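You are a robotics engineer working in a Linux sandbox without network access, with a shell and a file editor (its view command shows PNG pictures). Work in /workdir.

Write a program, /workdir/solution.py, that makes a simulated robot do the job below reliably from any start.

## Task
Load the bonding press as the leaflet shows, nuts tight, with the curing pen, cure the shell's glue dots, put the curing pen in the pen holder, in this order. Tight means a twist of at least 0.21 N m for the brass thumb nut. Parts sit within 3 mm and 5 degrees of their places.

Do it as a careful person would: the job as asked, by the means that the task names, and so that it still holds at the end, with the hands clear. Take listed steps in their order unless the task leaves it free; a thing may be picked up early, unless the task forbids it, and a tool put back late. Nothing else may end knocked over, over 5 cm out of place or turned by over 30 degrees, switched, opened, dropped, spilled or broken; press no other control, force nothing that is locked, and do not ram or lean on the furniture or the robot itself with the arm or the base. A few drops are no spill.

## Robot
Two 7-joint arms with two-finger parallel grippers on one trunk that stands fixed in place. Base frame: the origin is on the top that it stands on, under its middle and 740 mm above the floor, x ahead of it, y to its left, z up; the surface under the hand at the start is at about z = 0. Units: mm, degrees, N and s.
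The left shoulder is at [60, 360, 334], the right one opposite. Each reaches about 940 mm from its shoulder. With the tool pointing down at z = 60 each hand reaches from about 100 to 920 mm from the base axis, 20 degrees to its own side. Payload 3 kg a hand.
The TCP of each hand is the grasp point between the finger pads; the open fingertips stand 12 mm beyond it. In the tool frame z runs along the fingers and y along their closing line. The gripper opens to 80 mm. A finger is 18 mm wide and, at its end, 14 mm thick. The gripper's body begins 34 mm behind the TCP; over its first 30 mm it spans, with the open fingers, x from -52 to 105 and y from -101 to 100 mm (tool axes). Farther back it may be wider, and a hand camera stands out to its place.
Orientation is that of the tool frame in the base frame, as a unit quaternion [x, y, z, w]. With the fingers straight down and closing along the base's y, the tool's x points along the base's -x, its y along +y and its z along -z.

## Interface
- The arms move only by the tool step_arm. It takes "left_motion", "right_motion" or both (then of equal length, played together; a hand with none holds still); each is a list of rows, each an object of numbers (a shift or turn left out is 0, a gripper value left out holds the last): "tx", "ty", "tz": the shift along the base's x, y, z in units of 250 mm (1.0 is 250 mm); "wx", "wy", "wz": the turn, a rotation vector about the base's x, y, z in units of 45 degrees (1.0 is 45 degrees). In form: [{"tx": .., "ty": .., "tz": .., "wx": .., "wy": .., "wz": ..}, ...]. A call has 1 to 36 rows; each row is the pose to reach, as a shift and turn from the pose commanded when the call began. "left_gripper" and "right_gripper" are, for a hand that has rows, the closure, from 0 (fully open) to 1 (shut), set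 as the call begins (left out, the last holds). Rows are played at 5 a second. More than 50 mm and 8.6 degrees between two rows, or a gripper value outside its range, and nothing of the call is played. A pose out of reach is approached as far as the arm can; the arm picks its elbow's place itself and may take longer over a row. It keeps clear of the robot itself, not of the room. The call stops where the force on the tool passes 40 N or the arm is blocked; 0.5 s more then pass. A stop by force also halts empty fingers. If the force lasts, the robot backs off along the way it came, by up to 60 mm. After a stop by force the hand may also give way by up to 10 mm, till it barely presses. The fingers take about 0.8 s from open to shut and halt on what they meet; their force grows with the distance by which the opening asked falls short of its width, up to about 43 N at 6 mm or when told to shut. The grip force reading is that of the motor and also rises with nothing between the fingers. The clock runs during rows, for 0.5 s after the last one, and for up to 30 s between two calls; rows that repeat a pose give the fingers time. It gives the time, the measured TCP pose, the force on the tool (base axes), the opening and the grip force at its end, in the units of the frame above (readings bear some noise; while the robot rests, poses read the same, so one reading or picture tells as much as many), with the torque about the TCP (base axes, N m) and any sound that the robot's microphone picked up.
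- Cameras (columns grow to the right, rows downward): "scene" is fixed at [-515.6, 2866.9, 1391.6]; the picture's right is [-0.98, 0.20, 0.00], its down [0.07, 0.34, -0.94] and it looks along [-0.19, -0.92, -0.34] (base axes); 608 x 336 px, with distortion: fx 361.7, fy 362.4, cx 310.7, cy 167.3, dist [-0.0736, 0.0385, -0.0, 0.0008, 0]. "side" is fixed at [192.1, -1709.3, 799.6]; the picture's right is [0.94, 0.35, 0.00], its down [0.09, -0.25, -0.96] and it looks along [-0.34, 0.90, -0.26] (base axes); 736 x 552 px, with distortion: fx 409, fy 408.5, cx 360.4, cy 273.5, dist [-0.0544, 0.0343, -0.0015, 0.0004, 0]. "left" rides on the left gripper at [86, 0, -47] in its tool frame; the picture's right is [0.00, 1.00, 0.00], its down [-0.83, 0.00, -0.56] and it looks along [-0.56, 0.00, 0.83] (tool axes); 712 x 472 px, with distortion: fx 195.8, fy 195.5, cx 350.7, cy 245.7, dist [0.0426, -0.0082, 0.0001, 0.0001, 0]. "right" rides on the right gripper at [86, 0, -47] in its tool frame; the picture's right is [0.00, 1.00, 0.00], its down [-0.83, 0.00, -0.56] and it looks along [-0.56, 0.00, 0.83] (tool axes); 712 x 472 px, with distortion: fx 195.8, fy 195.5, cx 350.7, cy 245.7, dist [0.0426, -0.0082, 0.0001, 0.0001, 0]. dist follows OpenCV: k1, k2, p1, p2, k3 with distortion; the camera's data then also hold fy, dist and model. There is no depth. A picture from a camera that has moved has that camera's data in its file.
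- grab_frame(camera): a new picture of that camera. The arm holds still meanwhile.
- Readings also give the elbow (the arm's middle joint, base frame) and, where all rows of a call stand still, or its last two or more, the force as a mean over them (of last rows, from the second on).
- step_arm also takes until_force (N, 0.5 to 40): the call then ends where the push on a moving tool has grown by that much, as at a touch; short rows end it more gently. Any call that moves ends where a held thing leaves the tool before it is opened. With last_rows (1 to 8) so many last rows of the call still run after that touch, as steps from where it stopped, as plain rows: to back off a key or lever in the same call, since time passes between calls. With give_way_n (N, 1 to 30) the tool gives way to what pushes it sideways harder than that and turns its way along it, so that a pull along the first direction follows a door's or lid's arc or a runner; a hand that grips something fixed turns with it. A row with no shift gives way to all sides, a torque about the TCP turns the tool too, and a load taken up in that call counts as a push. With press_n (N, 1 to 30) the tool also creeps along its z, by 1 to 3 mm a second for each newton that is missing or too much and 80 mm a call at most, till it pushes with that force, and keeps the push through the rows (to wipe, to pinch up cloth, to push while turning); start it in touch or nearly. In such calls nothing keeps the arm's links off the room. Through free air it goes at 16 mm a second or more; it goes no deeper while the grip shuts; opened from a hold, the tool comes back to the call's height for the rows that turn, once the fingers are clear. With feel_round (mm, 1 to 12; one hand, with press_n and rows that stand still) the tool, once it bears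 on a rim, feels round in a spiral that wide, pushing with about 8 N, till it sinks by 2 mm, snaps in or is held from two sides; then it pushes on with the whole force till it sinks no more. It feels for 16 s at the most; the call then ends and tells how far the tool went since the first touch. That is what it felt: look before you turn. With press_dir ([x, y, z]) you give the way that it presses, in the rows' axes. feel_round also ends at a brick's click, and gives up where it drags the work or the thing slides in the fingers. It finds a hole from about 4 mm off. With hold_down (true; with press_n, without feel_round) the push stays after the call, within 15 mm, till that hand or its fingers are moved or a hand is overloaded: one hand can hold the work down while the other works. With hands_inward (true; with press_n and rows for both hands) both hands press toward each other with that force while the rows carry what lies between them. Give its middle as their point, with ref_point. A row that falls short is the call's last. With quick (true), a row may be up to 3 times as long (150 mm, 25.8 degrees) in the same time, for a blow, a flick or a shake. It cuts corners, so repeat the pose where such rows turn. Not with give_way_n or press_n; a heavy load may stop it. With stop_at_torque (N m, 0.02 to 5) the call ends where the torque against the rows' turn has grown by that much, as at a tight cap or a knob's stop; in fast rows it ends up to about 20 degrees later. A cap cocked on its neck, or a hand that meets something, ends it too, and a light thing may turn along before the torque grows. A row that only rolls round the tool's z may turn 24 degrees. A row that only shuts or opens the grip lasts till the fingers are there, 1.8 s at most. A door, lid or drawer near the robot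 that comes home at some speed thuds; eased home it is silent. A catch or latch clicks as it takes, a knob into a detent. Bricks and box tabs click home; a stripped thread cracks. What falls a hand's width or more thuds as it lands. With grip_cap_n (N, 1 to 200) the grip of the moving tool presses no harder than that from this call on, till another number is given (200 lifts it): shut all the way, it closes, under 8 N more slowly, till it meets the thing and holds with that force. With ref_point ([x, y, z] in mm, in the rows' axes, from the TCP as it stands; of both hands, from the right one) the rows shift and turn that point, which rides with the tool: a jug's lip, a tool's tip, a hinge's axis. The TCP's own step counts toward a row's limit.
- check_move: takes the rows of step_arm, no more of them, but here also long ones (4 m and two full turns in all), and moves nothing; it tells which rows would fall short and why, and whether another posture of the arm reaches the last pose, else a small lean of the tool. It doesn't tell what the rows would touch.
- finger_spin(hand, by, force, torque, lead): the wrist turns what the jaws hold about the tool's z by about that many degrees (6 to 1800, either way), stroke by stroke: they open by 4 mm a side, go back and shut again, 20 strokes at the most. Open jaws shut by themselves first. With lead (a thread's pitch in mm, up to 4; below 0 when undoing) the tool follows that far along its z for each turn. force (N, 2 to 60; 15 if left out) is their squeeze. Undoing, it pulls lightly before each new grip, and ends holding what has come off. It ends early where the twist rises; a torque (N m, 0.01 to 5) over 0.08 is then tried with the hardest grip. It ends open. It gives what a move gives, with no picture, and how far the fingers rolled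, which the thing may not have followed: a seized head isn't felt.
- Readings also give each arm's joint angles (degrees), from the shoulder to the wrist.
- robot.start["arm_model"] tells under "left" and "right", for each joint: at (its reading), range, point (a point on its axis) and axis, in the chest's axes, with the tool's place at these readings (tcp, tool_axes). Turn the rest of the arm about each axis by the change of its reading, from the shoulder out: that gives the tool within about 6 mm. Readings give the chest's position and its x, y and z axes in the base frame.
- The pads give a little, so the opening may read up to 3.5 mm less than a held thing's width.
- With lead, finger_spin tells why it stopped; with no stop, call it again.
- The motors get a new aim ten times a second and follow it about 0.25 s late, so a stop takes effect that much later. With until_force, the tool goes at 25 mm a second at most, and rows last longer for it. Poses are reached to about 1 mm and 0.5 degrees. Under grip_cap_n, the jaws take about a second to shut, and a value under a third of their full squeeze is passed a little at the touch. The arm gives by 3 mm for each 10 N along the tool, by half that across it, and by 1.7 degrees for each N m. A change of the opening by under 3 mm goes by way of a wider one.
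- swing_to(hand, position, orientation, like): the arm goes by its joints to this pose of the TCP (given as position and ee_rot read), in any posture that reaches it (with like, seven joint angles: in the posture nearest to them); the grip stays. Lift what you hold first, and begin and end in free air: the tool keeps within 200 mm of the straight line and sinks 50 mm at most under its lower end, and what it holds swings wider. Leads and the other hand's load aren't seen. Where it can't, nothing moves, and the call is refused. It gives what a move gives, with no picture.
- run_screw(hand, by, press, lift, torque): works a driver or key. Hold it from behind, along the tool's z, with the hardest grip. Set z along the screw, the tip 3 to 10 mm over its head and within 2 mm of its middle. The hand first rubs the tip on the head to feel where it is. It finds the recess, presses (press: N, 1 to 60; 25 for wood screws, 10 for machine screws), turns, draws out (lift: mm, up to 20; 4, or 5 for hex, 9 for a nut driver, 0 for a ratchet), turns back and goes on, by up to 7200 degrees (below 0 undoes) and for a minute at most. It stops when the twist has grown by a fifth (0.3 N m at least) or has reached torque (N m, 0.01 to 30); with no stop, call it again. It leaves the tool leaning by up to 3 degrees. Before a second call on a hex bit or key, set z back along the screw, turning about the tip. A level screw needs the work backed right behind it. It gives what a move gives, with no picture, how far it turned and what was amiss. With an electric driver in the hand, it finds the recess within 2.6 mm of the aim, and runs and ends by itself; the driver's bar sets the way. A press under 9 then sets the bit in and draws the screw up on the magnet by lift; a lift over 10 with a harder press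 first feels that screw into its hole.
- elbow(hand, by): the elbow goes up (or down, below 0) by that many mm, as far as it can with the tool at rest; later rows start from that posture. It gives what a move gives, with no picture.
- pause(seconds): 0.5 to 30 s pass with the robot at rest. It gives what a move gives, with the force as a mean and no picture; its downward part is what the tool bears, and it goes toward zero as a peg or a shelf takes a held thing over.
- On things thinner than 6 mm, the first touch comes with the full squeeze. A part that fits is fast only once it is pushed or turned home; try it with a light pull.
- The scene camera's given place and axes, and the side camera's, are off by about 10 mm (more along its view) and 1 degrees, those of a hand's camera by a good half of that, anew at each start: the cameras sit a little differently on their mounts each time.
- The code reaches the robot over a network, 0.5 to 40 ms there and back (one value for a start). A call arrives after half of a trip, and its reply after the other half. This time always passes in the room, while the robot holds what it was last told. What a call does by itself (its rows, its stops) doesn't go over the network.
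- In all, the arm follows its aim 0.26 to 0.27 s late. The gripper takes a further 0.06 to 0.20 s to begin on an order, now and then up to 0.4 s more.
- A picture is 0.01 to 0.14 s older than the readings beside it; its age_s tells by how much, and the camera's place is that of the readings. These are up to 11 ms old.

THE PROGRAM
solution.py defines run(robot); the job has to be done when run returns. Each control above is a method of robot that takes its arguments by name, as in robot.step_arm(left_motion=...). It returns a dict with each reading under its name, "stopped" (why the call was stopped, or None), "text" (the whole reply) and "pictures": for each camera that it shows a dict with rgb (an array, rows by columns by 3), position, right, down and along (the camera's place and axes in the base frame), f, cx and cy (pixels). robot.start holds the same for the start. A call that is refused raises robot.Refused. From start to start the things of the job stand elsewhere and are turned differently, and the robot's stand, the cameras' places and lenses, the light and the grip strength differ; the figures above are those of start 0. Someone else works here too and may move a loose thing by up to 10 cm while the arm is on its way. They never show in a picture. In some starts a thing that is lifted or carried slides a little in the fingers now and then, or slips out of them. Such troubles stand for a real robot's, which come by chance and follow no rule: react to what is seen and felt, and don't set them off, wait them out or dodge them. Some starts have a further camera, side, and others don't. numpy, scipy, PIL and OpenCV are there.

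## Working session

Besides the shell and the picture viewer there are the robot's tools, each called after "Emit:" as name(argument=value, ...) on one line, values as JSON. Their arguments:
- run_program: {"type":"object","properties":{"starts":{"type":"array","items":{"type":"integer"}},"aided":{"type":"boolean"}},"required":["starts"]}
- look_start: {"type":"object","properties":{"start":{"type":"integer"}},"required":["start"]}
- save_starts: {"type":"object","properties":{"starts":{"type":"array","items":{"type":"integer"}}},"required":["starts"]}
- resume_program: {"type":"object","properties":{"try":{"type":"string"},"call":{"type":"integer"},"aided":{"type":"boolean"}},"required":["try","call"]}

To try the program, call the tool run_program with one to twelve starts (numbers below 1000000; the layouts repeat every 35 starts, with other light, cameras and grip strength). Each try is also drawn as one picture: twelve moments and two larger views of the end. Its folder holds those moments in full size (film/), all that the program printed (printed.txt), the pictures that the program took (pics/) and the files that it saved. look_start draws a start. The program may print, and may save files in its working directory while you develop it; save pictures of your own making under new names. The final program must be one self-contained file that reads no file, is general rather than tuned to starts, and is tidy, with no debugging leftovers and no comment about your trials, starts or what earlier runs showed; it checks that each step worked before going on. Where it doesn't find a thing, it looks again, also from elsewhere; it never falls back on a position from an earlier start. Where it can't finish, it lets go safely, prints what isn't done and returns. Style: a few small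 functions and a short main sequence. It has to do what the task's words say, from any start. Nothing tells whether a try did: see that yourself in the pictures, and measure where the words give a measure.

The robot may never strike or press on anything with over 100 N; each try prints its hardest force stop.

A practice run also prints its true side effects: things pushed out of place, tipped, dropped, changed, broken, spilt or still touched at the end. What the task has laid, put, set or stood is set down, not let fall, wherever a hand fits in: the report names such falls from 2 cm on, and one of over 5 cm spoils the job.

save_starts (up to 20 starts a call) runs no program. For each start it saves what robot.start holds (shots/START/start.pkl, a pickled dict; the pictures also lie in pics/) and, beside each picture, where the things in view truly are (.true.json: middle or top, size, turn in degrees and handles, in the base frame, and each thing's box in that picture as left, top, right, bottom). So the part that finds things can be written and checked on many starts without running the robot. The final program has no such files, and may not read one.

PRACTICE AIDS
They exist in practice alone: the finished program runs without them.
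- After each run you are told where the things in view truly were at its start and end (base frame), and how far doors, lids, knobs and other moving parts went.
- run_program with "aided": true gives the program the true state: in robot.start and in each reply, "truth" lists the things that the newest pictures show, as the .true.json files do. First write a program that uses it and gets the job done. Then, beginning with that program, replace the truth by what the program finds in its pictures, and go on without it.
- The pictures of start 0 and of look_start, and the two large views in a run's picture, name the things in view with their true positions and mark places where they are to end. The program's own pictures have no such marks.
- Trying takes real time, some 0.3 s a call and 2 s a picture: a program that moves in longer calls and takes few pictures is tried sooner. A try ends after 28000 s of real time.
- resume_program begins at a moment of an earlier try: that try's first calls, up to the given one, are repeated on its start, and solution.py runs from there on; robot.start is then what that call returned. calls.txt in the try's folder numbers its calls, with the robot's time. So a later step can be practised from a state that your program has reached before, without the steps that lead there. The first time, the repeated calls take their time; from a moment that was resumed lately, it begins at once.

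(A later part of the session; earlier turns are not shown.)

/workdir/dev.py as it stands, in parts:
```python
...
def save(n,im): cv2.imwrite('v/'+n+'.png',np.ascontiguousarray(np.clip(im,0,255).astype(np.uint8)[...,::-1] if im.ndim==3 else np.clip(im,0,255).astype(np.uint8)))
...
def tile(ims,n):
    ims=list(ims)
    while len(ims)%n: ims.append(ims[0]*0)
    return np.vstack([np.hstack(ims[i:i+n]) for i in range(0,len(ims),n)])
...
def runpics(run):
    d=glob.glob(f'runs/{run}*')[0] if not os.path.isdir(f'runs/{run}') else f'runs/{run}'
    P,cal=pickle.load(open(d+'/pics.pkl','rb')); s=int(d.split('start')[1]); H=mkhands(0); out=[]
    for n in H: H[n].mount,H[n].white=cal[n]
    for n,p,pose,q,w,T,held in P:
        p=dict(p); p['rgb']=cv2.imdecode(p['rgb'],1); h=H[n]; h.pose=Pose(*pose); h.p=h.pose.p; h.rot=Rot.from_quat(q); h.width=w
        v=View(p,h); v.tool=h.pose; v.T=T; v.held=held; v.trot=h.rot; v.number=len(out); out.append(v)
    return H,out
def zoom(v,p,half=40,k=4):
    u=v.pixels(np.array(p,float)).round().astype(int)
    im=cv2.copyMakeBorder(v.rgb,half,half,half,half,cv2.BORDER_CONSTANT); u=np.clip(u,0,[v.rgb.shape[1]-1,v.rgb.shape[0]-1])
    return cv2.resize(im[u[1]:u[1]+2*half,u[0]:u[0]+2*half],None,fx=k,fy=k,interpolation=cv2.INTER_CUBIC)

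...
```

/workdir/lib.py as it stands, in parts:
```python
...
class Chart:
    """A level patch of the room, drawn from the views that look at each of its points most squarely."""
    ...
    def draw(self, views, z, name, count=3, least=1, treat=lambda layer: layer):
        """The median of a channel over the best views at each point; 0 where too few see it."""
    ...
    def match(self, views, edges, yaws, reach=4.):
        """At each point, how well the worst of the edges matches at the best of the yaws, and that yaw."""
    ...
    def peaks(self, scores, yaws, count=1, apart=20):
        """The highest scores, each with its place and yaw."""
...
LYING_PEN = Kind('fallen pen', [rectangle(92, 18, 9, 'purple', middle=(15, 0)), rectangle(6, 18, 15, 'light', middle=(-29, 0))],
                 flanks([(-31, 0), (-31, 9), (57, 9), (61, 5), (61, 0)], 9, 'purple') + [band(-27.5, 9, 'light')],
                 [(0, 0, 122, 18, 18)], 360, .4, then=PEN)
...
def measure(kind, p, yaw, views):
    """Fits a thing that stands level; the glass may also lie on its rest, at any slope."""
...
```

```bash
cd /workdir && sed -n '/^  203 load/,/^  314 load/p' runs/045_start77/log.txt | cut -c1-200; sed -n '/^  514/,/^  547  choose/p' runs/045_start77/log.txt | cut -c1-200 | grep -A1 "^  547\|^  5[2-4]"; cat dev.py
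```

```text
  203 load locating pin
  203  choose <pin [340.6 -53.1   0. ] s0.75 m0.86> [<pin [238.1 -14.1  54. ]>] [  ]
  203   -> [l w21 (346.6,-53.1,24.0 y0 l20)->(235.1,-19.3,78.0 y-120 l20)] 
  203  take [l w21 (346.6,-53.1,24.0 y0 l20)->(235.1,-19.3,78.0 y-120 l20)]
  227   recheck <pin [340.6 -53.1   0. ] s0.75 m0.86> #44
  227    find_near locating pin [340.6 -53.1   0. ]
  238     measure_at <pin [238.1 -14.1  54. ]> [#45 #46 #47]
  238      -> <pin [241.8 -15.2  54. ] s0.37 m0.00> off [ 3.8 -1.1  0. ] TRUE[341.0, -52.0, 16.0] y-95.0 t0 z[0.0, 31.0]
  238     measure_at <pin [311.1 -14.1  54. ]> [#45 #46 #47]
  238      -> <pin [305.3 -15.1  54. ] s0.43 m0.00> off [-5.8 -0.9  0. ] TRUE[341.0, -52.0, 16.0] y-95.0 t0 z[0.0, 31.0]
  238     measure_at <pin [311.1 -86.1  54. ]> [#45 #46 #47]
  238      -> <pin [310.3 -81.1  54. ] s0.49 m0.00> off [-0.8  5.1  0. ] TRUE[341.0, -52.0, 16.0] y-95.0 t0 z[0.0, 31.0]
  238     measure_at <pin [238.1 -86.1  54. ]> [#45 #46 #47]
  238      -> <pin [240.9 -83.5  54. ] s0.48 m0.00> off [2.8 2.6 0. ] TRUE[341.0, -52.0, 16.0] y-95.0 t0 z[0.0, 31.0]
  248     search locating pin [#48 #49 #50] 2 0.60
  248      -> [<pin [341.4 -51.5   0. ] s0.78 m0.28>] 
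  248     search locating pin [#48 #49 #50] 2 0.60
  248      -> [<pin [315.6  42.3  64. ] s0.25 m0.36> <pin [234.6  25.8  64. ] s0.16 m0.33>] 
  248     search locating pin [#48 #49 #50] 2 0.60
  248      -> [] 
  248     search locating pin [#48 #49 #50] 2 0.60
  248      -> [] 
  248     search locating pin [#48 #49 #50] 2 0.60
  248      -> [] 
  248     search fallen pin [#48 #49 #50] 2 0.60
  248      -> [] 
  248     search fallen pin [#48 #49 #50] 2 0.60
  248      -> [] 
  248     search fallen pin [#48 #49 #50] 2 0.60
  248      -> [] 
  248     search fallen pin [#48 #49 #50] 2 0.60
  248      -> [] 
  248     search fallen pin [#48 #49 #50] 2 0.60
  248      -> [] 
  248     search upturned pin [#48 #49 #50] 2 0.60
  248      -> [<pin [343.1 -53.    0. ] s0.43 m0.28>] 
  248     search upturned pin [#48 #49 #50] 2 0.60
  248      -> [] 
  248     search upturned pin [#48 #49 #50] 2 0.60
  248      -> [] 
  248     search upturned pin [#48 #49 #50] 2 0.60
  248      -> [] 
  248     search upturned pin [#48 #49 #50] 2 0.60
  248      -> [] 
  277     search locating pin [#51 #52 #53 #54] 2 0.90
  277      -> [] 
  277     search fallen pin [#51 #52 #53 #54] 2 0.90
  277      -> [] 
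  277     search upturned pin [#51 #52 #53 #54] 2 0.90
  277      -> [] 
  293     search locating pin [#55 #56 #57 #58] 2 0.90
  293      -> [] 
  293     search fallen pin [#55 #56 #57 #58] 2 0.90
  293      -> [] 
  293     search upturned pin [#55 #56 #57 #58] 2 0.90
  293      -> [] 
  314     search locating pin [#59 #60 #61 #62] 2 0.90
  314      -> [] 
  314     search fallen pin [#59 #60 #61 #62] 2 0.90
  314      -> [] 
  314     search upturned pin [#59 #60 #61 #62] 2 0.90
  314      -> [] 
  314    !! recheck the locating pin is not where it was
  314   !! take the locating pin is not where it was
  314  !! load the locating pin is not where it was
  314 load locating pin
  547  search locating pin [#89 #90 #91 #92] 2 0.90
  547   -> [] 
  547  search fallen pin [#89 #90 #91 #92] 2 0.90
  547   -> [<pin [331.2 -54.5   0. ] y15.4 s0.36 m0.65>] 
  547  search upturned pin [#89 #90 #91 #92] 2 0.90
  547   -> [] 
  547  choose <pin [331.2 -54.5   0. ] y15.4 s0.36 m0.65> [<pin [238.1 -86.1  54. ]>] [ ]
import pickle,glob,time,sys,os
from lib import *
np.set_printoptions(precision=2,suppress=True,linewidth=160)
def mkhands(s=0):
    class Rb: pass
    rb=Rb(); rb.start=pickle.load(open(f'shots/{s%35}/start.pkl','rb'))
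    return {n:Hand(rb,n) for n in ('left','right')}
def load(s,run='01[67]'):
    log,truth=pickle.load(open(glob.glob(f'runs/{run}_start{s}/log.pkl')[0],'rb')); H=mkhands(s); out=[]
    for tag,n,p,pose,w in log:
        p=dict(p); p['rgb']=cv2.imdecode(p['rgb'],1); H[n].pose=Pose(*pose); H[n].width=w; H[n].p=H[n].pose.p
        H[n].rot=Rot.from_matrix(np.array([p['right'],p['down'],p['along']]).T@np.array([[0,1,0],[-.8277,0,-.5611],[-.5611,0,.8277]]))
        v=View(p,H[n]); v.tool=H[n].pose; v.tag=tag; out.append(v)
    return H,out,truth
def save(n,im): cv2.imwrite('v/'+n+'.png',np.ascontiguousarray(np.clip(im,0,255).astype(np.uint8)[...,::-1] if im.ndim==3 else np.clip(im,0,255).astype(np.uint8)))
def ortho(v,c,z,hx,hy,res,im=None):
    a,b=np.meshgrid(np.arange(-hx,hx+1e-6,res),np.arange(-hy,hy+1e-6,res),indexing='ij')
    uv=v.pixels(np.stack([c[0]+a,c[1]+b,z+0*a],-1)).astype(np.float32)
    return cv2.remap(v.rgb if im is None else im,uv[...,0],uv[...,1],cv2.INTER_CUBIC)
def tile(ims,n):
    ims=list(ims)
    while len(ims)%n: ims.append(ims[0]*0)
    return np.vstack([np.hstack(ims[i:i+n]) for i in range(0,len(ims),n)])
STARTS=[0,1,2,3,4,5,6,7,8,9,10,11,12,13,33]

def loadc(s):
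    H,V,T=load(s); q,y,c=pickle.load(open('cal.pkl','rb'))[s]
    for n in H: H[n].mount,H[n].white=c[n]
    return H,V,T,(q,y)
def tof(T,v): 
    ts=[t for t in T if t['name']==v.tag]; return min(ts,key=lambda t:gap(t['centre'],v.tool.p))
STARTS.remove(12)

def runpics(run):
    d=glob.glob(f'runs/{run}*')[0] if not os.path.isdir(f'runs/{run}') else f'runs/{run}'
    P,cal=pickle.load(open(d+'/pics.pkl','rb')); s=int(d.split('start')[1]); H=mkhands(0); out=[]
    for n in H: H[n].mount,H[n].white=cal[n]
    for n,p,pose,q,w,T,held in P:
        p=dict(p); p['rgb']=cv2.imdecode(p['rgb'],1); h=H[n]; h.pose=Pose(*pose); h.p=h.pose.p; h.rot=Rot.from_quat(q); h.width=w
        v=View(p,h); v.tool=h.pose; v.T=T; v.held=held; v.trot=h.rot; v.number=len(out); out.append(v)
    return H,out
def zoom(v,p,half=40,k=4):
    u=v.pixels(np.array(p,float)).round().astype(int)
    im=cv2.copyMakeBorder(v.rgb,half,half,half,half,cv2.BORDER_CONSTANT); u=np.clip(u,0,[v.rgb.shape[1]-1,v.rgb.shape[0]-1])
    return cv2.resize(im[u[1]:u[1]+2*half,u[0]:u[0]+2*half],None,fx=k,fy=k,interpolation=cv2.INTER_CUBIC)

KINDS={k.name:k for k in (PIN,SHELL,DISPLAY,GLASS,PLATE,NUT,PEN)}
TN = {'locating pin': 'locating pin', 'shell': 'grey cover shell', 'display': 'green display', 'glass': 'cover glass',
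      'pressure plate': 'black pressure plate', 'thumb nut': 'brass thumb nut', 'curing pen': 'curing pen'}
def true_near(v,kind,p):
    ts=[t for t in v.T if t['name']==TN[kind.name]]
    return min(ts,key=lambda t:np.linalg.norm(np.array(t['centre'])-p)) if ts else None

ALLK={k.name:k for k in vars(sys.modules['lib']).values() if isinstance(k,Kind)}
def loadstate(run):
    S=pickle.load(open(f'states/{run}.pkl','rb'))
    class Rb: pass
    rb=Rb(); rb.start=S['start']; w=Worker(rb); mk=lambda f:Thing(ALLK[f[0]],f[1],Rot.from_quat(f[2]),f[3],placed=f[4])
    b=w.bench=Bench(mk(S['fixed'][0]),w.hands); b.fixed=[mk(f) for f in S['fixed']]; b.things=[mk(f) for f in S['things']]; b.low=np.float32(cv2.imdecode(S['low'],0)); b.pen_home=mk(S['pen'])
    for h in w.hands:
        h.pose=h.unpolar(60*h.side,560,380,45*h.side,0); h.p=h.pose.p; h.rot=h.pose.rot; h.parked=True
    return w
def plan_view(b,c=None,half=(330,560),k=1.5):
    c=b.press.p if c is None else c
    ch=Chart((c[0],c[1],0),half,2/k); h=b.heights()[b.cells(ch.points(0))]
    im=cv2.applyColorMap(np.uint8(np.sqrt(np.minimum(h,200)/200)*255),cv2.COLORMAP_JET)[...,::-1].copy(); im[h==0]=230
    return im[::-1,::-1]
```

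```bash
cd /workdir && python -u - <<'E'
from dev import *
H,V=runpics('045_start77')
p=np.array([341,-52,20.])
ims=[]
for k in (44,48,49,50,51,52,53,54,89,90,91,92):
    z=zoom(V[k],p,45,3).copy(); cv2.putText(z,str(k),(3,15),0,.5,(255,0,0),1); ims.append(z)
    print(k,V[k].hand.name,V[k].pose,V[k].eye)
save('a',tile(ims,4))
E
```

```text
44 left Pose(p=array([369.8, -54. , 119.8]), yaw=np.float64(0.059787356721372475), lean=np.float64(20.03636728517024)) [305.26 -57.97 197.38]
48 left Pose(p=array([ 403.4, -145.2,  192.7]), yaw=np.float64(-55.98716375287228), lean=np.float64(25.165705272037403)) [ 367.6  -100.17  275.72]
49 left Pose(p=array([451.1, -43.9, 189.7]), yaw=np.float64(4.089117501539874), lean=np.float64(24.955190174272676)) [393.92 -52.47 272.5 ]
50 left Pose(p=array([ 292.4, -155.7,  191.8]), yaw=np.float64(-115.50971549138592), lean=np.float64(25.022167957580667)) [ 313.89 -102.17  274.71]
51 left Pose(p=array([424.1, -75.9,  70.7]), yaw=np.float64(-16.104098718949032), lean=np.float64(25.129663720580716)) [367.57 -64.73 153.65]
52 left Pose(p=array([ 410.7, -107.9,   72.6]), yaw=np.float64(-40.48663332351324), lean=np.float64(24.956331485475467)) [364.12 -73.67 155.42]
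53 left Pose(p=array([360.5, -57.4,  64.5]), yaw=np.float64(-15.74195119932456), lean=np.float64(-0.12914972891389787)) [275.29 -37.81 115.07]
54 right Pose(p=array([360.4, -48.3,  67.1]), yaw=np.float64(7.4526022921059365), lean=np.float64(-0.2212262090231406)) [286.63 -56.74 103.69]
89 right Pose(p=array([417.9,  -6. ,  70.2]), yaw=np.float64(32.47260156112063), lean=np.float64(24.912995686843647)) [373.66 -32.72 134.86]
90 right Pose(p=array([430.5, -43.2,  75.3]), yaw=np.float64(7.014248439912421), lean=np.float64(24.750830710189483)) [378.9  -48.57 139.81]
91 right Pose(p=array([382.3, -27. ,  44.6]), yaw=np.float64(32.53493473469183), lean=np.float64(10.387195259573742)) [325.89 -61.7   94.25]
92 right Pose(p=array([362.6, -50.9,  64. ]), yaw=np.float64(7.338574051422626), lean=np.float64(0.021999970624940298)) [288.95 -59.03 100.91]
```

View /workdir/v/a.png

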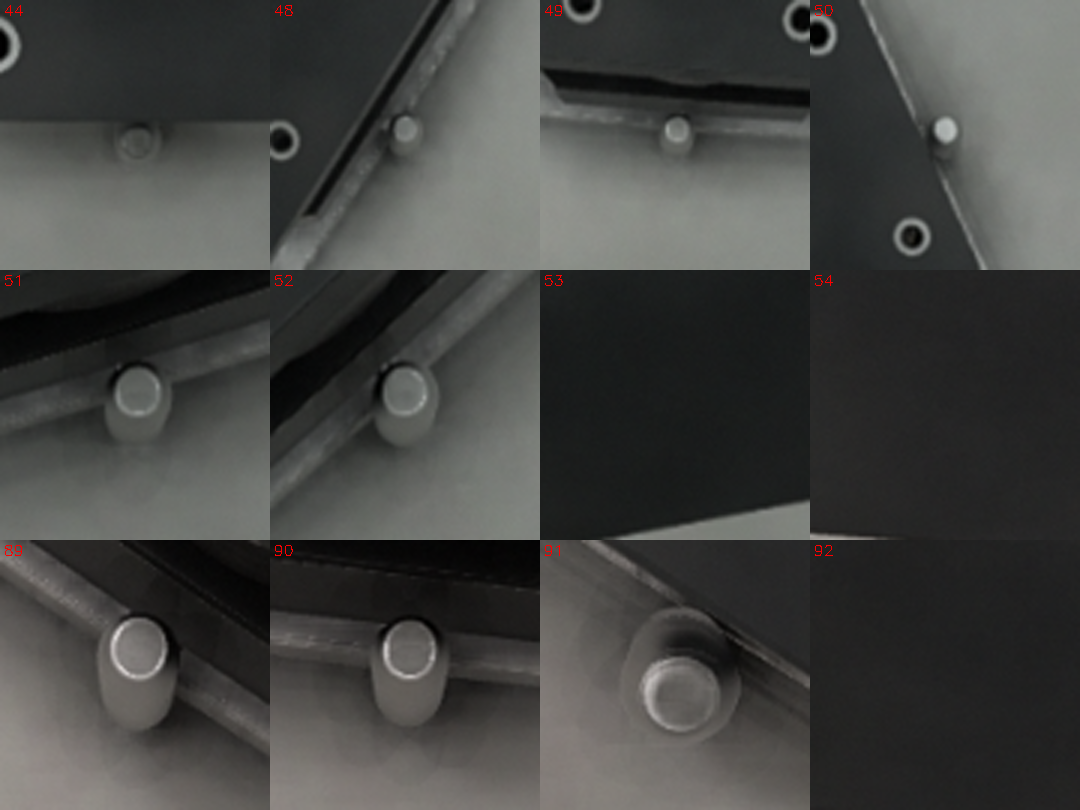

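```bash
cd /workdir && ./lg 045_start75 "load pressure" 210 | grep -v -- '-> \[\] ' | head -120
```

```text
  380 load pressure plate
  380  choose <plate [ 168.2 -137.9    0. ] y168.7 s0.35 m0.65> [<plate [275.1  49.8  81. ] y90.0>] []
  380   -> [l w52 (168.2,-137.9,38.0 y169 l0)->(275.1,49.8,119.0 y-90 l-0)] 
  387    ->  <plate [ 167.9 -137.8    0. ] y168.5 s0.35 m0.65>TRUE[168.0, -138.0, 23.0] y-11.0 t0 z[0.0, 45.0]
  401   ->  width 31.7
  406    ->  #51 w31.7 held [ 1.2 -0.  37.4] centre [275.7  49.1 152.6] TRUE[276.0, 49.0, 153.0] y90.0 t0 z[129.0, 176.0]
  414   STOP l (275.7,49.6,125.4 y-90 l-0) F [-0.5, -0.1, -3.8] 13 :  
  414    ->  #52 w31.7 held [ 1.2 -0.  37.4] centre [275.7  50.6 110.5] TRUE[276.0, 51.0, 111.0] y90.0 t0 z[88.0, 133.0]
  419   STOP l (274.2,49.8,118.4 y-90 l-0) F [1.2, -0.8, -2.2] 5  sank
  419   -> True (274.2,49.8,118.4 y-90 l-0) F[1.2, -0.8, -2.2]
  423   -> <plate [274.6  50.8  81. ] y89.9 s0.64 m0.00> off [-0.5  1.   0. ] TRUE[274.0, 51.0, 103.0] y90.0 t0 z[81.0, 126.0]
  423  check_pins
  425 choose <nut [ 209.2 -299.4    0. ] s0.81 m0.81> [<nut [275.1 127.8 106. ]>] [ ]
  425  -> [l w46 (209.2,-299.4,16.0 y-120 l0)->(275.1,-28.2,122.0 y-120 l-0)] 
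  429   ->  <nut [ 209.5 -298.2    0. ] s0.81 m0.81>TRUE[209.0, -299.0, 7.0] y-7.0 t0 z[0.0, 14.0]
  443  ->  width 27.2
  446   ->  #56 w27.2 held [-0.4  0.  15.4] centre [274.6 -27.6 149.5] TRUE[274.0, -28.0, 149.0] y-7.0 t1 z[142.0, 157.0]
  452  STOP l (274.8,-28.2,126.7 y-120 l-0) F [0.4, -0.2, -0.1] 3 :  
  452   ->  #57 w27.2 held [-0.4  0.  15.4] centre [274.6 -28.6 118.3] TRUE[274.0, -29.0, 118.0] y-7.0 t2 z[111.0, 126.0]
  458  STOP l (275.2,-27.4,120.7 y-120 l-0) F [0.1, -0.1, 0.8] 5  sank
  458  -> True (275.2,-27.4,120.7 y-120 l-0) F[0.1, -0.1, 0.8]
  458 spin left <nut [275.1 -28.2 106. ]> 1080
  523  SPUN (275.1,-28.3,117.2 y69 l0) rolled 1070.0 strokes 7 [-16.3, 26.5, 71.3, 145.1, -47.1, 35.2, -196.3] [-0.03, -0.03, 0.04] 
  530  ->  <nut [275.1 -28.2 102. ]>TRUE[275.0, -28.0, 110.0] y-5.0 t0 z[103.0, 117.0] j7 -70.1
  530 choose <nut [ 491.6 -345.5    0. ] s0.75 m0.74> [<nut [275.1 127.8 106. ]>] [ ]
  546  -> [r w46 (491.6,-345.5,16.0 y30 l0)->(275.1,127.8,122.0 y120 l-0)] 
  551   ->  <nut [ 491.2 -346.5    0. ] s0.75 m0.74>TRUE[492.0, -345.0, 7.0] y-51.0 t0 z[0.0, 14.0]
  562  ->  width 26.8
  567   ->  #60 w26.8 held [ 0.4 -0.  16. ] centre [273.8 126.7 148.3] TRUE[273.0, 128.0, 148.0] y39.0 t0 z[141.0, 156.0]
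  573  STOP r (275.3,128.4,126.5 y120 l0) F [0.2, -0.8, -0.4] 4 :  
  573   ->  #61 w26.8 held [ 0.4 -0.  16. ] centre [275.5 128.  117.5] TRUE[275.0, 129.0, 118.0] y40.0 t2 z[110.0, 125.0]
  578  STOP r (274.8,128.3,120.9 y119 l0) F [-0.8, 0.1, 0.9] 5  sank
  578  -> True (274.8,128.3,120.9 y119 l0) F[-0.8, 0.1, 0.9]
  578 spin right <nut [275.1 127.8 106. ]> 1080
  642  SPUN (275.1,128.4,116.8 y-61 l-0) rolled 1080.0 strokes 7 [87.2, 19.4, -20.2, 129.9, 12.4, 33.4, 118.3] [-0.02, 0.0, 0.02] 
  650  ->  <nut [275.1 127.8 101.2]>TRUE[275.0, 128.0, 110.0] y44.0 t0 z[103.0, 117.0] j7 -39.4
  650 choose <nut [275.1 127.8 101.2]> [<nut [275.1 127.8 101.2]>] [ ]
  650  -> [r w46 (275.1,127.8,117.2 y110 l0)->(275.1,127.8,117.2 y120 l-0)] 
  664 spin right <nut [275.1 127.8 101.2]> 720.00
  707  SPUN (274.8,128.2,115.1 y-70 l-0) rolled 720.0 strokes 5 [104.9, 23.2, -37.3, 129.6, 25.3, 34.4, 118.4] [0.02, -0.03, 0.0] 
  715  ->  <nut [275.1 127.8  98.8]>TRUE[275.0, 128.0, 107.0] y41.0 t0 z[100.0, 114.0] j7 -34.5
  715 choose <nut [275.1 -28.2 102. ]> [<nut [275.1 -28.2 102. ]>] [ ]
  727  -> [l w46 (275.1,-28.2,118.0 y-110 l0)->(275.1,-28.2,118.0 y-120 l-0)] 
  747 spin left <nut [275.1 -28.2 102. ]> 950.40
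  810  SPUN (274.8,-28.1,113.9 y-161 l-0) rolled 950.0 strokes 7 [33.1, 8.6, 26.5, 147.4, -8.2, 26.3, -93.9] [0.01, 0.02, -0.03] 
  815  ->  <nut [275.1 -28.2  98.6]>TRUE[275.0, -28.0, 106.0] y124.0 t0 z[99.0, 113.0] j7 -44.6
  815 choose <nut [275.1 -28.2  98.6]> [<nut [275.1 -28.2  98.6]>] [ ]
  815  -> [l w46 (275.1,-28.2,114.6 y-110 l0)->(275.1,-28.2,114.6 y-120 l-0)] 
  829 spin left <nut [275.1 -28.2  98.6]> 720
  882  SPUN (274.8,-27.8,113.3 y130 l0) rolled 720.0 strokes 6 [1.6, 14.2, 55.4, 147.2, -27.3, 27.3, -149.6] [0.0, 0.0, -0.01] 
  890  ->  <nut [275.1 -28.2  97.6]>TRUE[275.0, -28.0, 105.0] y-158.0 t0 z[98.0, 112.0] j7 -68.9
  890 choose <nut [275.1 127.8  98.8]> [<nut [275.1 127.8  98.8]>] [ ]
  903  -> [r w46 (275.1,127.8,114.8 y110 l0)->(275.1,127.8,114.8 y120 l-0)] 
  924 spin right <nut [275.1 127.8  98.8]> 720
  984  SPUN (274.7,128.0,114.2 y35 l0) rolled 676.0 strokes 6 [60.6, 18.4, 5.4, 130.7, -2.9, 31.2, 33.2] [-0.02, 0.01, -0.02] 
  989  ->  <nut [275.1 127.8  98.6]>TRUE[275.0, 128.0, 107.0] y-69.0 t0 z[100.0, 114.0] j7 -42.3
  989 is_tight <nut [275.1 -28.2  97.6]>
  989  choose <nut [275.1 -28.2  97.6]> [<nut [275.1 -28.2  97.6]>] [ ]
 1001   -> [l w46 (275.1,-28.2,113.6 y-110 l0)->(275.1,-28.2,113.6 y-120 l-0)] 
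 1032  -> False 
 1032 choose <nut [275.1 -28.2  97.6]> [<nut [275.1 -28.2  97.6]>] [ ]
 1032  -> [l w46 (275.1,-28.2,113.6 y-110 l0)->(275.1,-28.2,113.6 y-120 l-0)] 
 1045 spin left <nut [275.1 -28.2  97.6]> 720
 1108  SPUN (275.9,-28.6,113.1 y-23 l1) rolled 514.0 strokes 8 [44.6, 8.0, 15.5, 147.7, -4.7, 25.4, 41.3] [0.02, 0.03, -0.01] 
 1114  ->  <nut [275.1 -28.2  97.5]>TRUE[275.0, -28.0, 105.0] y-158.0 t0 z[98.0, 113.0] j7 -42.9
 1114 choose <nut [275.1 127.8  98.6]> [<nut [275.1 127.8  98.6]>] [ ]
 1125  -> [r w46 (275.1,127.8,114.6 y110 l0)->(275.1,127.8,114.6 y120 l-0)] 
 1146 spin right <nut [275.1 127.8  98.6]> 720
 1206  SPUN (274.7,129.2,115.2 y-68 l0) rolled 720.0 strokes 7 [99.9, 21.8, -32.3, 129.9, 22.2, 33.3, 118.6] [-0.04, -0.01, -0.01] 
 1215  ->  <nut [275.1 127.8  98.3]>TRUE[275.0, 128.0, 107.0] y-76.0 t0 z[100.0, 114.0] j7 -34.2
 1215 is_tight <nut [275.1 -28.2  97.5]>
 1215  choose <nut [275.1 -28.2  97.5]> [<nut [275.1 -28.2  97.5]>] [ ]
 1226   -> [l w46 (275.1,-28.2,113.5 y-110 l0)->(275.1,-28.2,113.5 y-120 l-0)] 
 1258  -> False 
 1258 choose <nut [275.1 -28.2  97.5]> [<nut [275.1 -28.2  97.5]>] [ ]
 1258  -> [l w46 (275.1,-28.2,113.5 y-110 l0)->(275.1,-28.2,113.5 y-120 l-0)] 
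 1271 spin left <nut [275.1 -28.2  97.5]> 720
 1335  SPUN (275.0,-28.1,113.0 y-110 l0) rolled 720.0 strokes 8 [32.9, 8.6, 26.7, 147.9, -9.6, 25.1, -42.3] [0.03, 0.0, -0.02] 
 1339  ->  <nut [275.1 -28.2  97.6]>TRUE[275.0, -28.0, 105.0] y-158.0 t0 z[98.0, 113.0] j7 -45.0
 1339 choose <nut [275.1 127.8  98.3]> [<nut [275.1 127.8  98.3]>] [ ]
 1350  -> [r w46 (275.1,127.8,114.3 y110 l0)->(275.1,127.8,114.3 y120 l-0)] 
 1371 spin right <nut [275.1 127.8  98.3]> 720
 1416  SPUN (274.5,128.5,113.8 y-47 l0) rolled 500.0 strokes 5 [95.6, 20.9, -28.1, 130.4, 18.5, 32.2, 100.4] [0.0, 0.01, 0.0] 
 1416  STOP r (274.5,128.5,113.8 y-47 l0) F [0.1, 0.5, 0.0] the twist at the wrist rose to the torque asked for 
 1424  -> the twist at the wrist rose to the torque asked for <nut [275.1 127.8  98.4]>TRUE[275.0, 128.0, 107.0] y-81.0 t0 z[100.0, 114.0] j7 -40.2
 1424 is_tight <nut [275.1 -28.2  97.6]>
 1424  choose <nut [275.1 -28.2  97.6]> [<nut [275.1 -28.2  97.6]>] [ ]
 1434   -> [l w46 (275.1,-28.2,113.6 y-110 l0)->(275.1,-28.2,113.6 y-120 l-0)] 
 1466  -> False 
 1466 choose <nut [275.1 -28.2  97.6]> [<nut [275.1 -28.2  97.6]>] [ ]
 1466  -> [l w46 (275.1,-28.2,113.6 y-110 l0)->(275.1,-28.2,113.6 y-120 l-0)] 
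 1481 spin left <nut [275.1 -28.2  97.6]> 720
 1522  SPUN (274.9,-28.2,114.2 y4 l-1) rolled 305.0 strokes 5 [63.9, 7.3, -2.7, 148.4, -0.5, 24.2, 66.0] [0.0, -0.02, 0.0] 
 1522  STOP l (274.9,-28.2,114.2 y4 l-1) F [0.5, 0.7, -0.1] the twist at the wrist rose to the torque asked for 
 1528  -> the twist at the wrist rose to the torque asked for <nut [275.1 -28.2  97.5]>TRUE[275.0, -28.0, 105.0] y-157.0 t0 z[98.0, 113.0] j7 -47.5
 1528 choose <nut [275.1 127.8  98.4]> [<nut [275.1 127.8  98.4]>] [ ]
 1539  -> [r w46 (275.1,127.8,114.4 y110 l0)->(275.1,127.8,114.4 y120 l-0)] 
 1555 spin right <nut [275.1 127.8  98.4]> 720
 1610  SPUN (275.0,127.9,114.3 y19 l0) rolled 514.0 strokes 7 [73.5, 18.4, -7.0, 130.8, 4.7, 31.0, 44.1] [0.0, 0.01, 0.02] 
 1610  STOP r (275.0,127.9,114.3 y19 l0) F [-0.5, -0.6, 0.5] the twist at the wrist rose to the torque asked for 
 1616  -> the twist at the wrist rose to the torque asked for <nut [275.1 127.8  98.6]>TRUE[275.0, 128.0, 107.0] y-84.0 t0 z[100.0, 114.0] j7 -41.8
 1616 is_tight <nut [275.1 -28.2  97.5]>
 1616  choose <nut [275.1 -28.2  97.5]> [<nut [275.1 -28.2  97.5]>] [ ]
 1627   -> [l w46 (275.1,-28.2,113.5 y-110 l0)->(275.1,-28.2,113.5 y-120 l-0)] 
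 1660  -> False 
 1660 choose <nut [275.1 -28.2  97.5]> [<nut [275.1 -28.2  97.5]>] [ ]
 1660  -> [l w46 (275.1,-28.2,113.5 y-110 l0)->(275.1,-28.2,113.5 y-120 l-0)] 
 1674 spin left <nut [275.1 -28.2  97.5]> 720
 1742  SPUN (274.9,-27.9,112.9 y-29 l0) rolled 641.0 strokes 9 [43.0, 7.9, 17.0, 148.1, -5.1, 24.6, 35.2] [-0.01, 0.02, -0.02] 
 1748  ->  <nut [275.1 -28.2  97.6]>TRUE[275.0, -28.0, 105.0] y-157.0 t0 z[98.0, 113.0] j7 -44.1
 1748 choose <nut [275.1 127.8  98.6]> [<nut [275.1 127.8  98.6]>] [ ]
 1759  -> [r w46 (275.1,127.8,114.6 y110 l0)->(275.1,127.8,114.6 y120 l-0)] 
 1780 spin right <nut [275.1 127.8  98.6]> 720
 1839  SPUN (275.2,127.8,114.0 y-69 l0) rolled 540.0 strokes 8 [103.4, 22.8, -35.7, 130.1, 24.7, 33.3, 118.4] [-0.02, 0.01, 0.02] 
 1848  ->  <nut [275.1 127.8  98. ]>TRUE[275.0, 128.0, 107.0] y-89.0 t0 z[100.0, 114.0] j7 -34.2
 1848 is_tight <nut [275.1 -28.2  97.6]>
 1848  choose <nut [275.1 -28.2  97.6]> [<nut [275.1 -28.2  97.6]>] [ ]
 1859   -> [l w46 (275.1,-28.2,113.6 y-110 l0)->(275.1,-28.2,113.6 y-120 l-0)] 
 1891  -> False 
 1902 END 2051
```

```bash
cd /workdir && ./lg 045_start72 "cure" 210 | grep -v -- '-> \[\] ' | head -80
```

```text
 1350 cure
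 1350  load curing pen
 1350  is_pale [45 19]
 1353   -> False 0.000 
 1353  is_pale [45 -19]
 1355   -> False 0.000 
 1355  is_pale [-45 -19]
 1357   -> False 0.000 
 1357  is_pale [-45 19]
 1359   -> False 0.000 
 1359  choose <pen [ 390.3 -419.6    6. ] s0.75 m0.00> [<pen [256.2 -94.7 108.7]>] []
 1370   -> [r w40 (390.3,-419.6,117.0 y30 l0)->(256.2,-94.7,219.7 y90 l-0)] 
 1375    ->  <pen [ 390.  -419.8    6. ] s0.75 m0.00>TRUE[390.0, -420.0, 67.0] y-90.0 t0 z[6.0, 128.0]
 1387   ->  width 17.3
 1391   ->  #80 w17.3 held [ -0.4  -0.  110.7] centre [255.1 -93.5 239.5] TRUE[255.0, -93.0, 240.0] y-30.0 t0 z[179.0, 301.0]
 1405   ->  #81 w17.3 held [ -0.4  -0.  110.7] centre [294.9 -94.9 240.6] TRUE[295.0, -95.0, 241.0] y-30.0 t0 z[180.0, 302.0]
 1418   ->  #82 w17.3 held [ -0.4  -0.  110.7] centre [256.1  -2.3 239.2] TRUE[256.0, -2.0, 239.0] y-30.0 t0 z[178.0, 300.0]
 1431   ->  #83 w17.3 held [ -0.4  -0.  110.7] centre [294.2  -4.7 239.6] TRUE[294.0, -5.0, 239.0] y-30.0 t0 z[178.0, 300.0]
 1449  SOUND heard: thud
 1449  STOP r (391.5,-420.1,186.3 y30 l0) F [-0.1, -0.1, 0.2] 18 : the held thing left the tool 
 1449  !! cure the curing pen slipped out of the fingers
 1450 find_near curing pen [ 391.5 -420.1  186.3]
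 1461   -> <pen [ 403.6 -433.5    6. ] s0.01 m0.00> off [ 13.3 -13.9   0. ] TRUE[512.0, -336.0, 9.0] y3.0 t90 z[0.0, 18.0]
 1471   -> [<pen [ 512.2 -334.6    0. ] y-87.2 s0.61 m0.55>] 
 1487 cure
 1487  load curing pen
 1487   survey [[60 300 25] [30 400 10] [5 500 5] [-20 270 30] [-30 470 5] [-60 400 15]]
 1541    -> [#94 #95 #96 #97 #98 #99] 
 1541    -> [<pen [ 512.1 -335.5    0. ] y-87.0 s0.66 m0.63>] 
 1563   survey [[45 330 20] [18 480 15] [0 330 20] [-14 480 15] [-45 520 15] [-40 330 20]]
 1616    -> [#112 #113 #114 #115 #116 #117] 
 1616    -> [<pen [ 512.1 -335.7    0. ] y-87.0 s0.66 m0.61>] 
 1639   !! load no curing pen is to be found
 1639  !! cure no curing pen is to be found
 1646 END 1884
```

```bash
cd /workdir && sed -n '/^ 1471/,/^ 1487 cure/p' runs/045_start72/log.txt | cut -c1-200 | tail -12; python -u - <<'E'
from dev import *
H,V=runpics('045_start72')
p=np.array([512,-336,9.])
ims=[]
for k in (87,88,89,90,91,92,93,108,109,110,111,97):
    z=zoom(V[k],p,135,1).copy(); cv2.putText(z,str(k),(3,15),0,.5,(255,0,0),1); ims.append(z)
    print(k,V[k].hand.name,V[k].pose,V[k].eye)
save('a',tile(ims,4))
E
```

```text
 1471   -> [] 
 1471  search fallen pen [#87 #88 #89] 2 0.60
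 1471   -> [] 
 1471  search fallen pen [#87 #88 #89] 2 0.60
 1471   -> [] 
 1471  search fallen pen [#87 #88 #89] 2 0.60
 1471   -> [] 
 1487  search curing pen [#90 #91 #92 #93] 2 0.90
 1487   -> [] 
 1487  search fallen pen [#90 #91 #92 #93] 2 0.90
 1487   -> [] 
 1487 cure
87 right Pose(p=array([ 501.3, -440.3,  191.9]), yaw=np.float64(-10.169188540500969), lean=np.float64(25.14616207245992)) [ 439.1  -434.05  272.74]
88 right Pose(p=array([ 462.7, -334.9,  191.3]), yaw=np.float64(49.44429697100853), lean=np.float64(25.007212882615804)) [ 425.82 -385.62  271.99]
89 right Pose(p=array([ 430.5, -526.8,  189.8]), yaw=np.float64(-70.32290703313578), lean=np.float64(25.215684305995)) [ 404.   -470.19  270.66]
90 right Pose(p=array([ 509.3, -336.1,  102.6]), yaw=np.float64(18.3016117883937), lean=np.float64(-0.2665871848236507)) [ 424.43 -369.23  148.89]
91 right Pose(p=array([ 508.3, -331. ,  103.4]), yaw=np.float64(-36.832947174760825), lean=np.float64(-0.25371010495157503)) [ 432.21 -280.85  149.66]
92 right Pose(p=array([ 490.1, -343.2,   64.9]), yaw=np.float64(18.302955734188174), lean=np.float64(0.2445582598938261)) [ 405.73 -376.53  111.97]
93 right Pose(p=array([ 491.4, -319.2,   62.5]), yaw=np.float64(-36.833806221440746), lean=np.float64(-0.07238955561110366)) [ 415.69 -268.78  109.09]
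108 right Pose(p=array([ 505.1, -334. ,  105.1]), yaw=np.float64(17.94527087463429), lean=np.float64(-0.017867758838306394)) [ 420.36 -367.01  151.74]
109 right Pose(p=array([ 510.5, -334.3,  101.4]), yaw=np.float64(-36.833806221440746), lean=np.float64(-0.07238955561110366)) [ 434.79 -283.89  147.98]
110 right Pose(p=array([ 488.6, -343.7,   62.1]), yaw=np.float64(17.94478518029611), lean=np.float64(0.32161991968171905)) [ 404.16 -376.67  109.27]
111 right Pose(p=array([ 494.8, -320.5,   62.7]), yaw=np.float64(-36.47141696512726), lean=np.float64(-0.03585043996806519)) [ 418.74 -270.64  109.33]
97 left Pose(p=array([314.9, 269.3, 314.6]), yaw=np.float64(-20.287525990726536), lean=np.float64(29.91944898268214)) [267.69 286.33 383.76]
```

View /workdir/v/a.png

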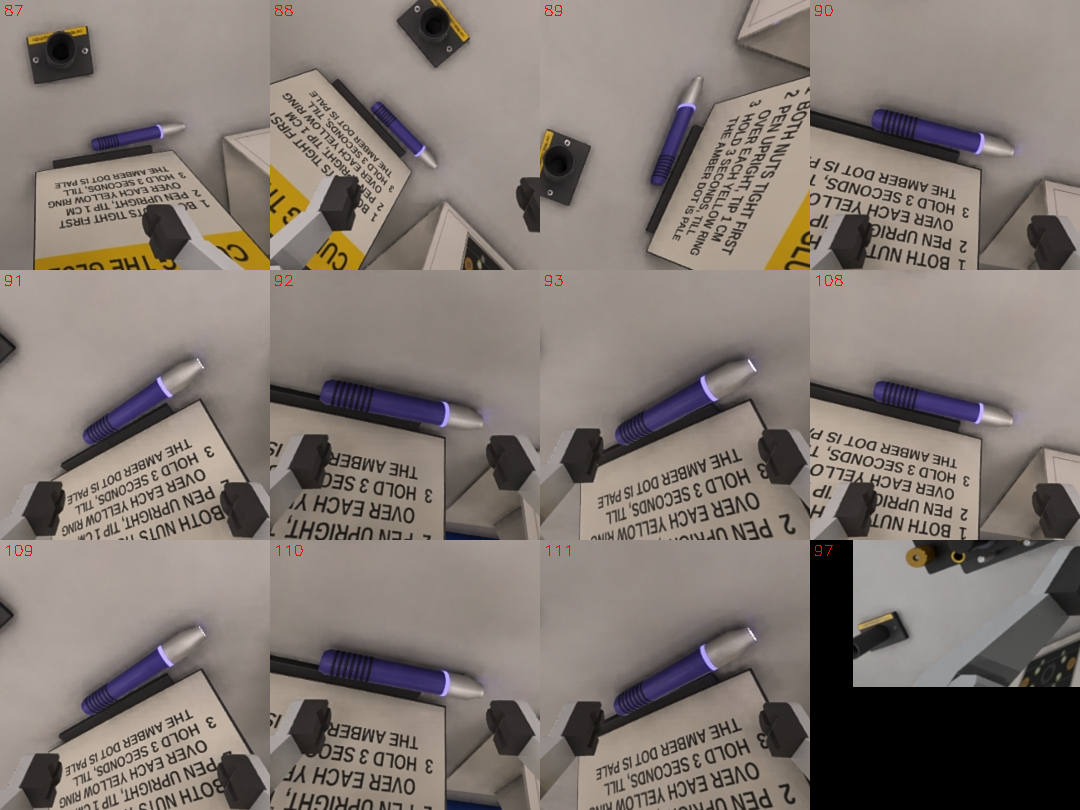

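```bash
cd /workdir && cat t_shot.py; sed -n '/-> *<press/,+12p' runs/045_start72/log.txt | cut -c1-150; python -u - <<'E'
from dev import *
H,V=runpics('045_start72')
p=np.array([512,-335,0.])
for ks in ((87,88,89),(90,91,92,93)):
    views=[V[k] for k in ks]
    ch=Chart(p,(103,103),2)
    for e in LYING_PEN.marks:
        s,y=ch.match(views,[e],np.arange(0,360,6)); print(ch.peaks(s,y,2))
    s,y=ch.match(views,LYING_PEN.marks,np.arange(0,360,6)); print('both',ch.peaks(s,y,2))
    t=measure(LYING_PEN,p,-87,views); print(t.p,t.yaw,t.score)
    ims=[ch.draw(views,9.,'purple')*200,ch.draw(views,15.,'light')*100+100]
    save('a%d'%ks[0],cv2.resize(np.hstack(ims),None,fx=4,fy=4))
E
```

```text
from dev import *
def shotstate(run,k):
    S=pickle.load(open(glob.glob(f'runs/{run}*/shots.pkl')[0],'rb'))[k]
    s=int(run.split('start')[1])
    class Rb: pass
    rb=Rb(); rb.start=pickle.load(open(f'shots/{s%35}/start.pkl','rb')); w=Worker(rb)
    mk=lambda f:Thing(ALLK[f[0]],f[1],Rot.from_quat(f[2]),f[3],placed=f[4])
    b=w.bench=Bench(mk(S[5][0]),w.hands); b.fixed=[mk(f) for f in S[5]]; b.things=[mk(f) for f in S[6]]; b.low=np.float32(cv2.imdecode(S[7],0))
    b.pen_home=[t for t in b.things if t.kind is PEN][0]
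    for h in w.hands:
        h.pose=h.unpolar(60*h.side,560,380,45*h.side,0); h.p=h.pose.p; h.rot=h.pose.rot; h.parked=True
    return w,S
   94  ->  <press [275.1 -49.7   0. ] y90.0>
<leaflet [524.7 -11.5   0. ] y-86.9 s0.53 m0.43>
<card [ 536.  -384.6    0. ] y-90.0 s0.73 m1.05>
<holder [ 390.3 -419.6    0. ] y0.0>
<pen [ 390.3 -419.6    6. ] s0.75 m0.00>
<plate [ 458.  -379.7    0. ] y94.3 s0.33 m0.55>
<shell [419.4 109.4   0. ] y16.1 s0.61 m0.66>
<display [371.8 306.2   0. ] y90.5 s0.54 m0.72>
<nut [ 333.9 -330.     0. ] s0.83 m0.79>
<nut [ 474.5 -183.1    0. ] s0.73 m0.73>
<glass [443.1 225.9  13.6] y86.1 t1.6 s0.46 m0.55>
<pin [447.1 -94.7   0. ] s0.96 m0.89>
<pin [456.9 -28.2   0. ] s0.91 m0.89>
[(0.6419702172279358, array([ 514., -363.,    0.]), 96.0), (0.6233556270599365, array([ 512., -333.,    0.]), 276.0)]
[(0.7880606651306152, array([ 480., -297.,    0.]), 180.0), (0.781174898147583, array([ 502., -277.,    0.]), 102.0)]
both [(0.6223150491714478, array([ 512., -333.,    0.]), 276.0), (0.1584451049566269, array([ 532., -411.,    0.]), 114.0)]
[ 512.25 -334.62    0.  ] -87.11713643985203 0.6074004
[(0.6183878183364868, array([ 512., -337.,    0.]), 276.0), (0.6145081520080566, array([ 514., -365.,    0.]), 96.0)]
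[(1.0678131580352783, array([ 508., -335.,    0.]), 270.0), (1.060808777809143, array([ 510., -277.,    0.]), 90.0)]
both [(0.6076825261116028, array([ 512., -335.,    0.]), 276.0), (0.2024851143360138, array([ 512., -315.,    0.]), 282.0)]
[ 512.12 -335.25    0.  ] -87.58568219926019 0.3380599
```

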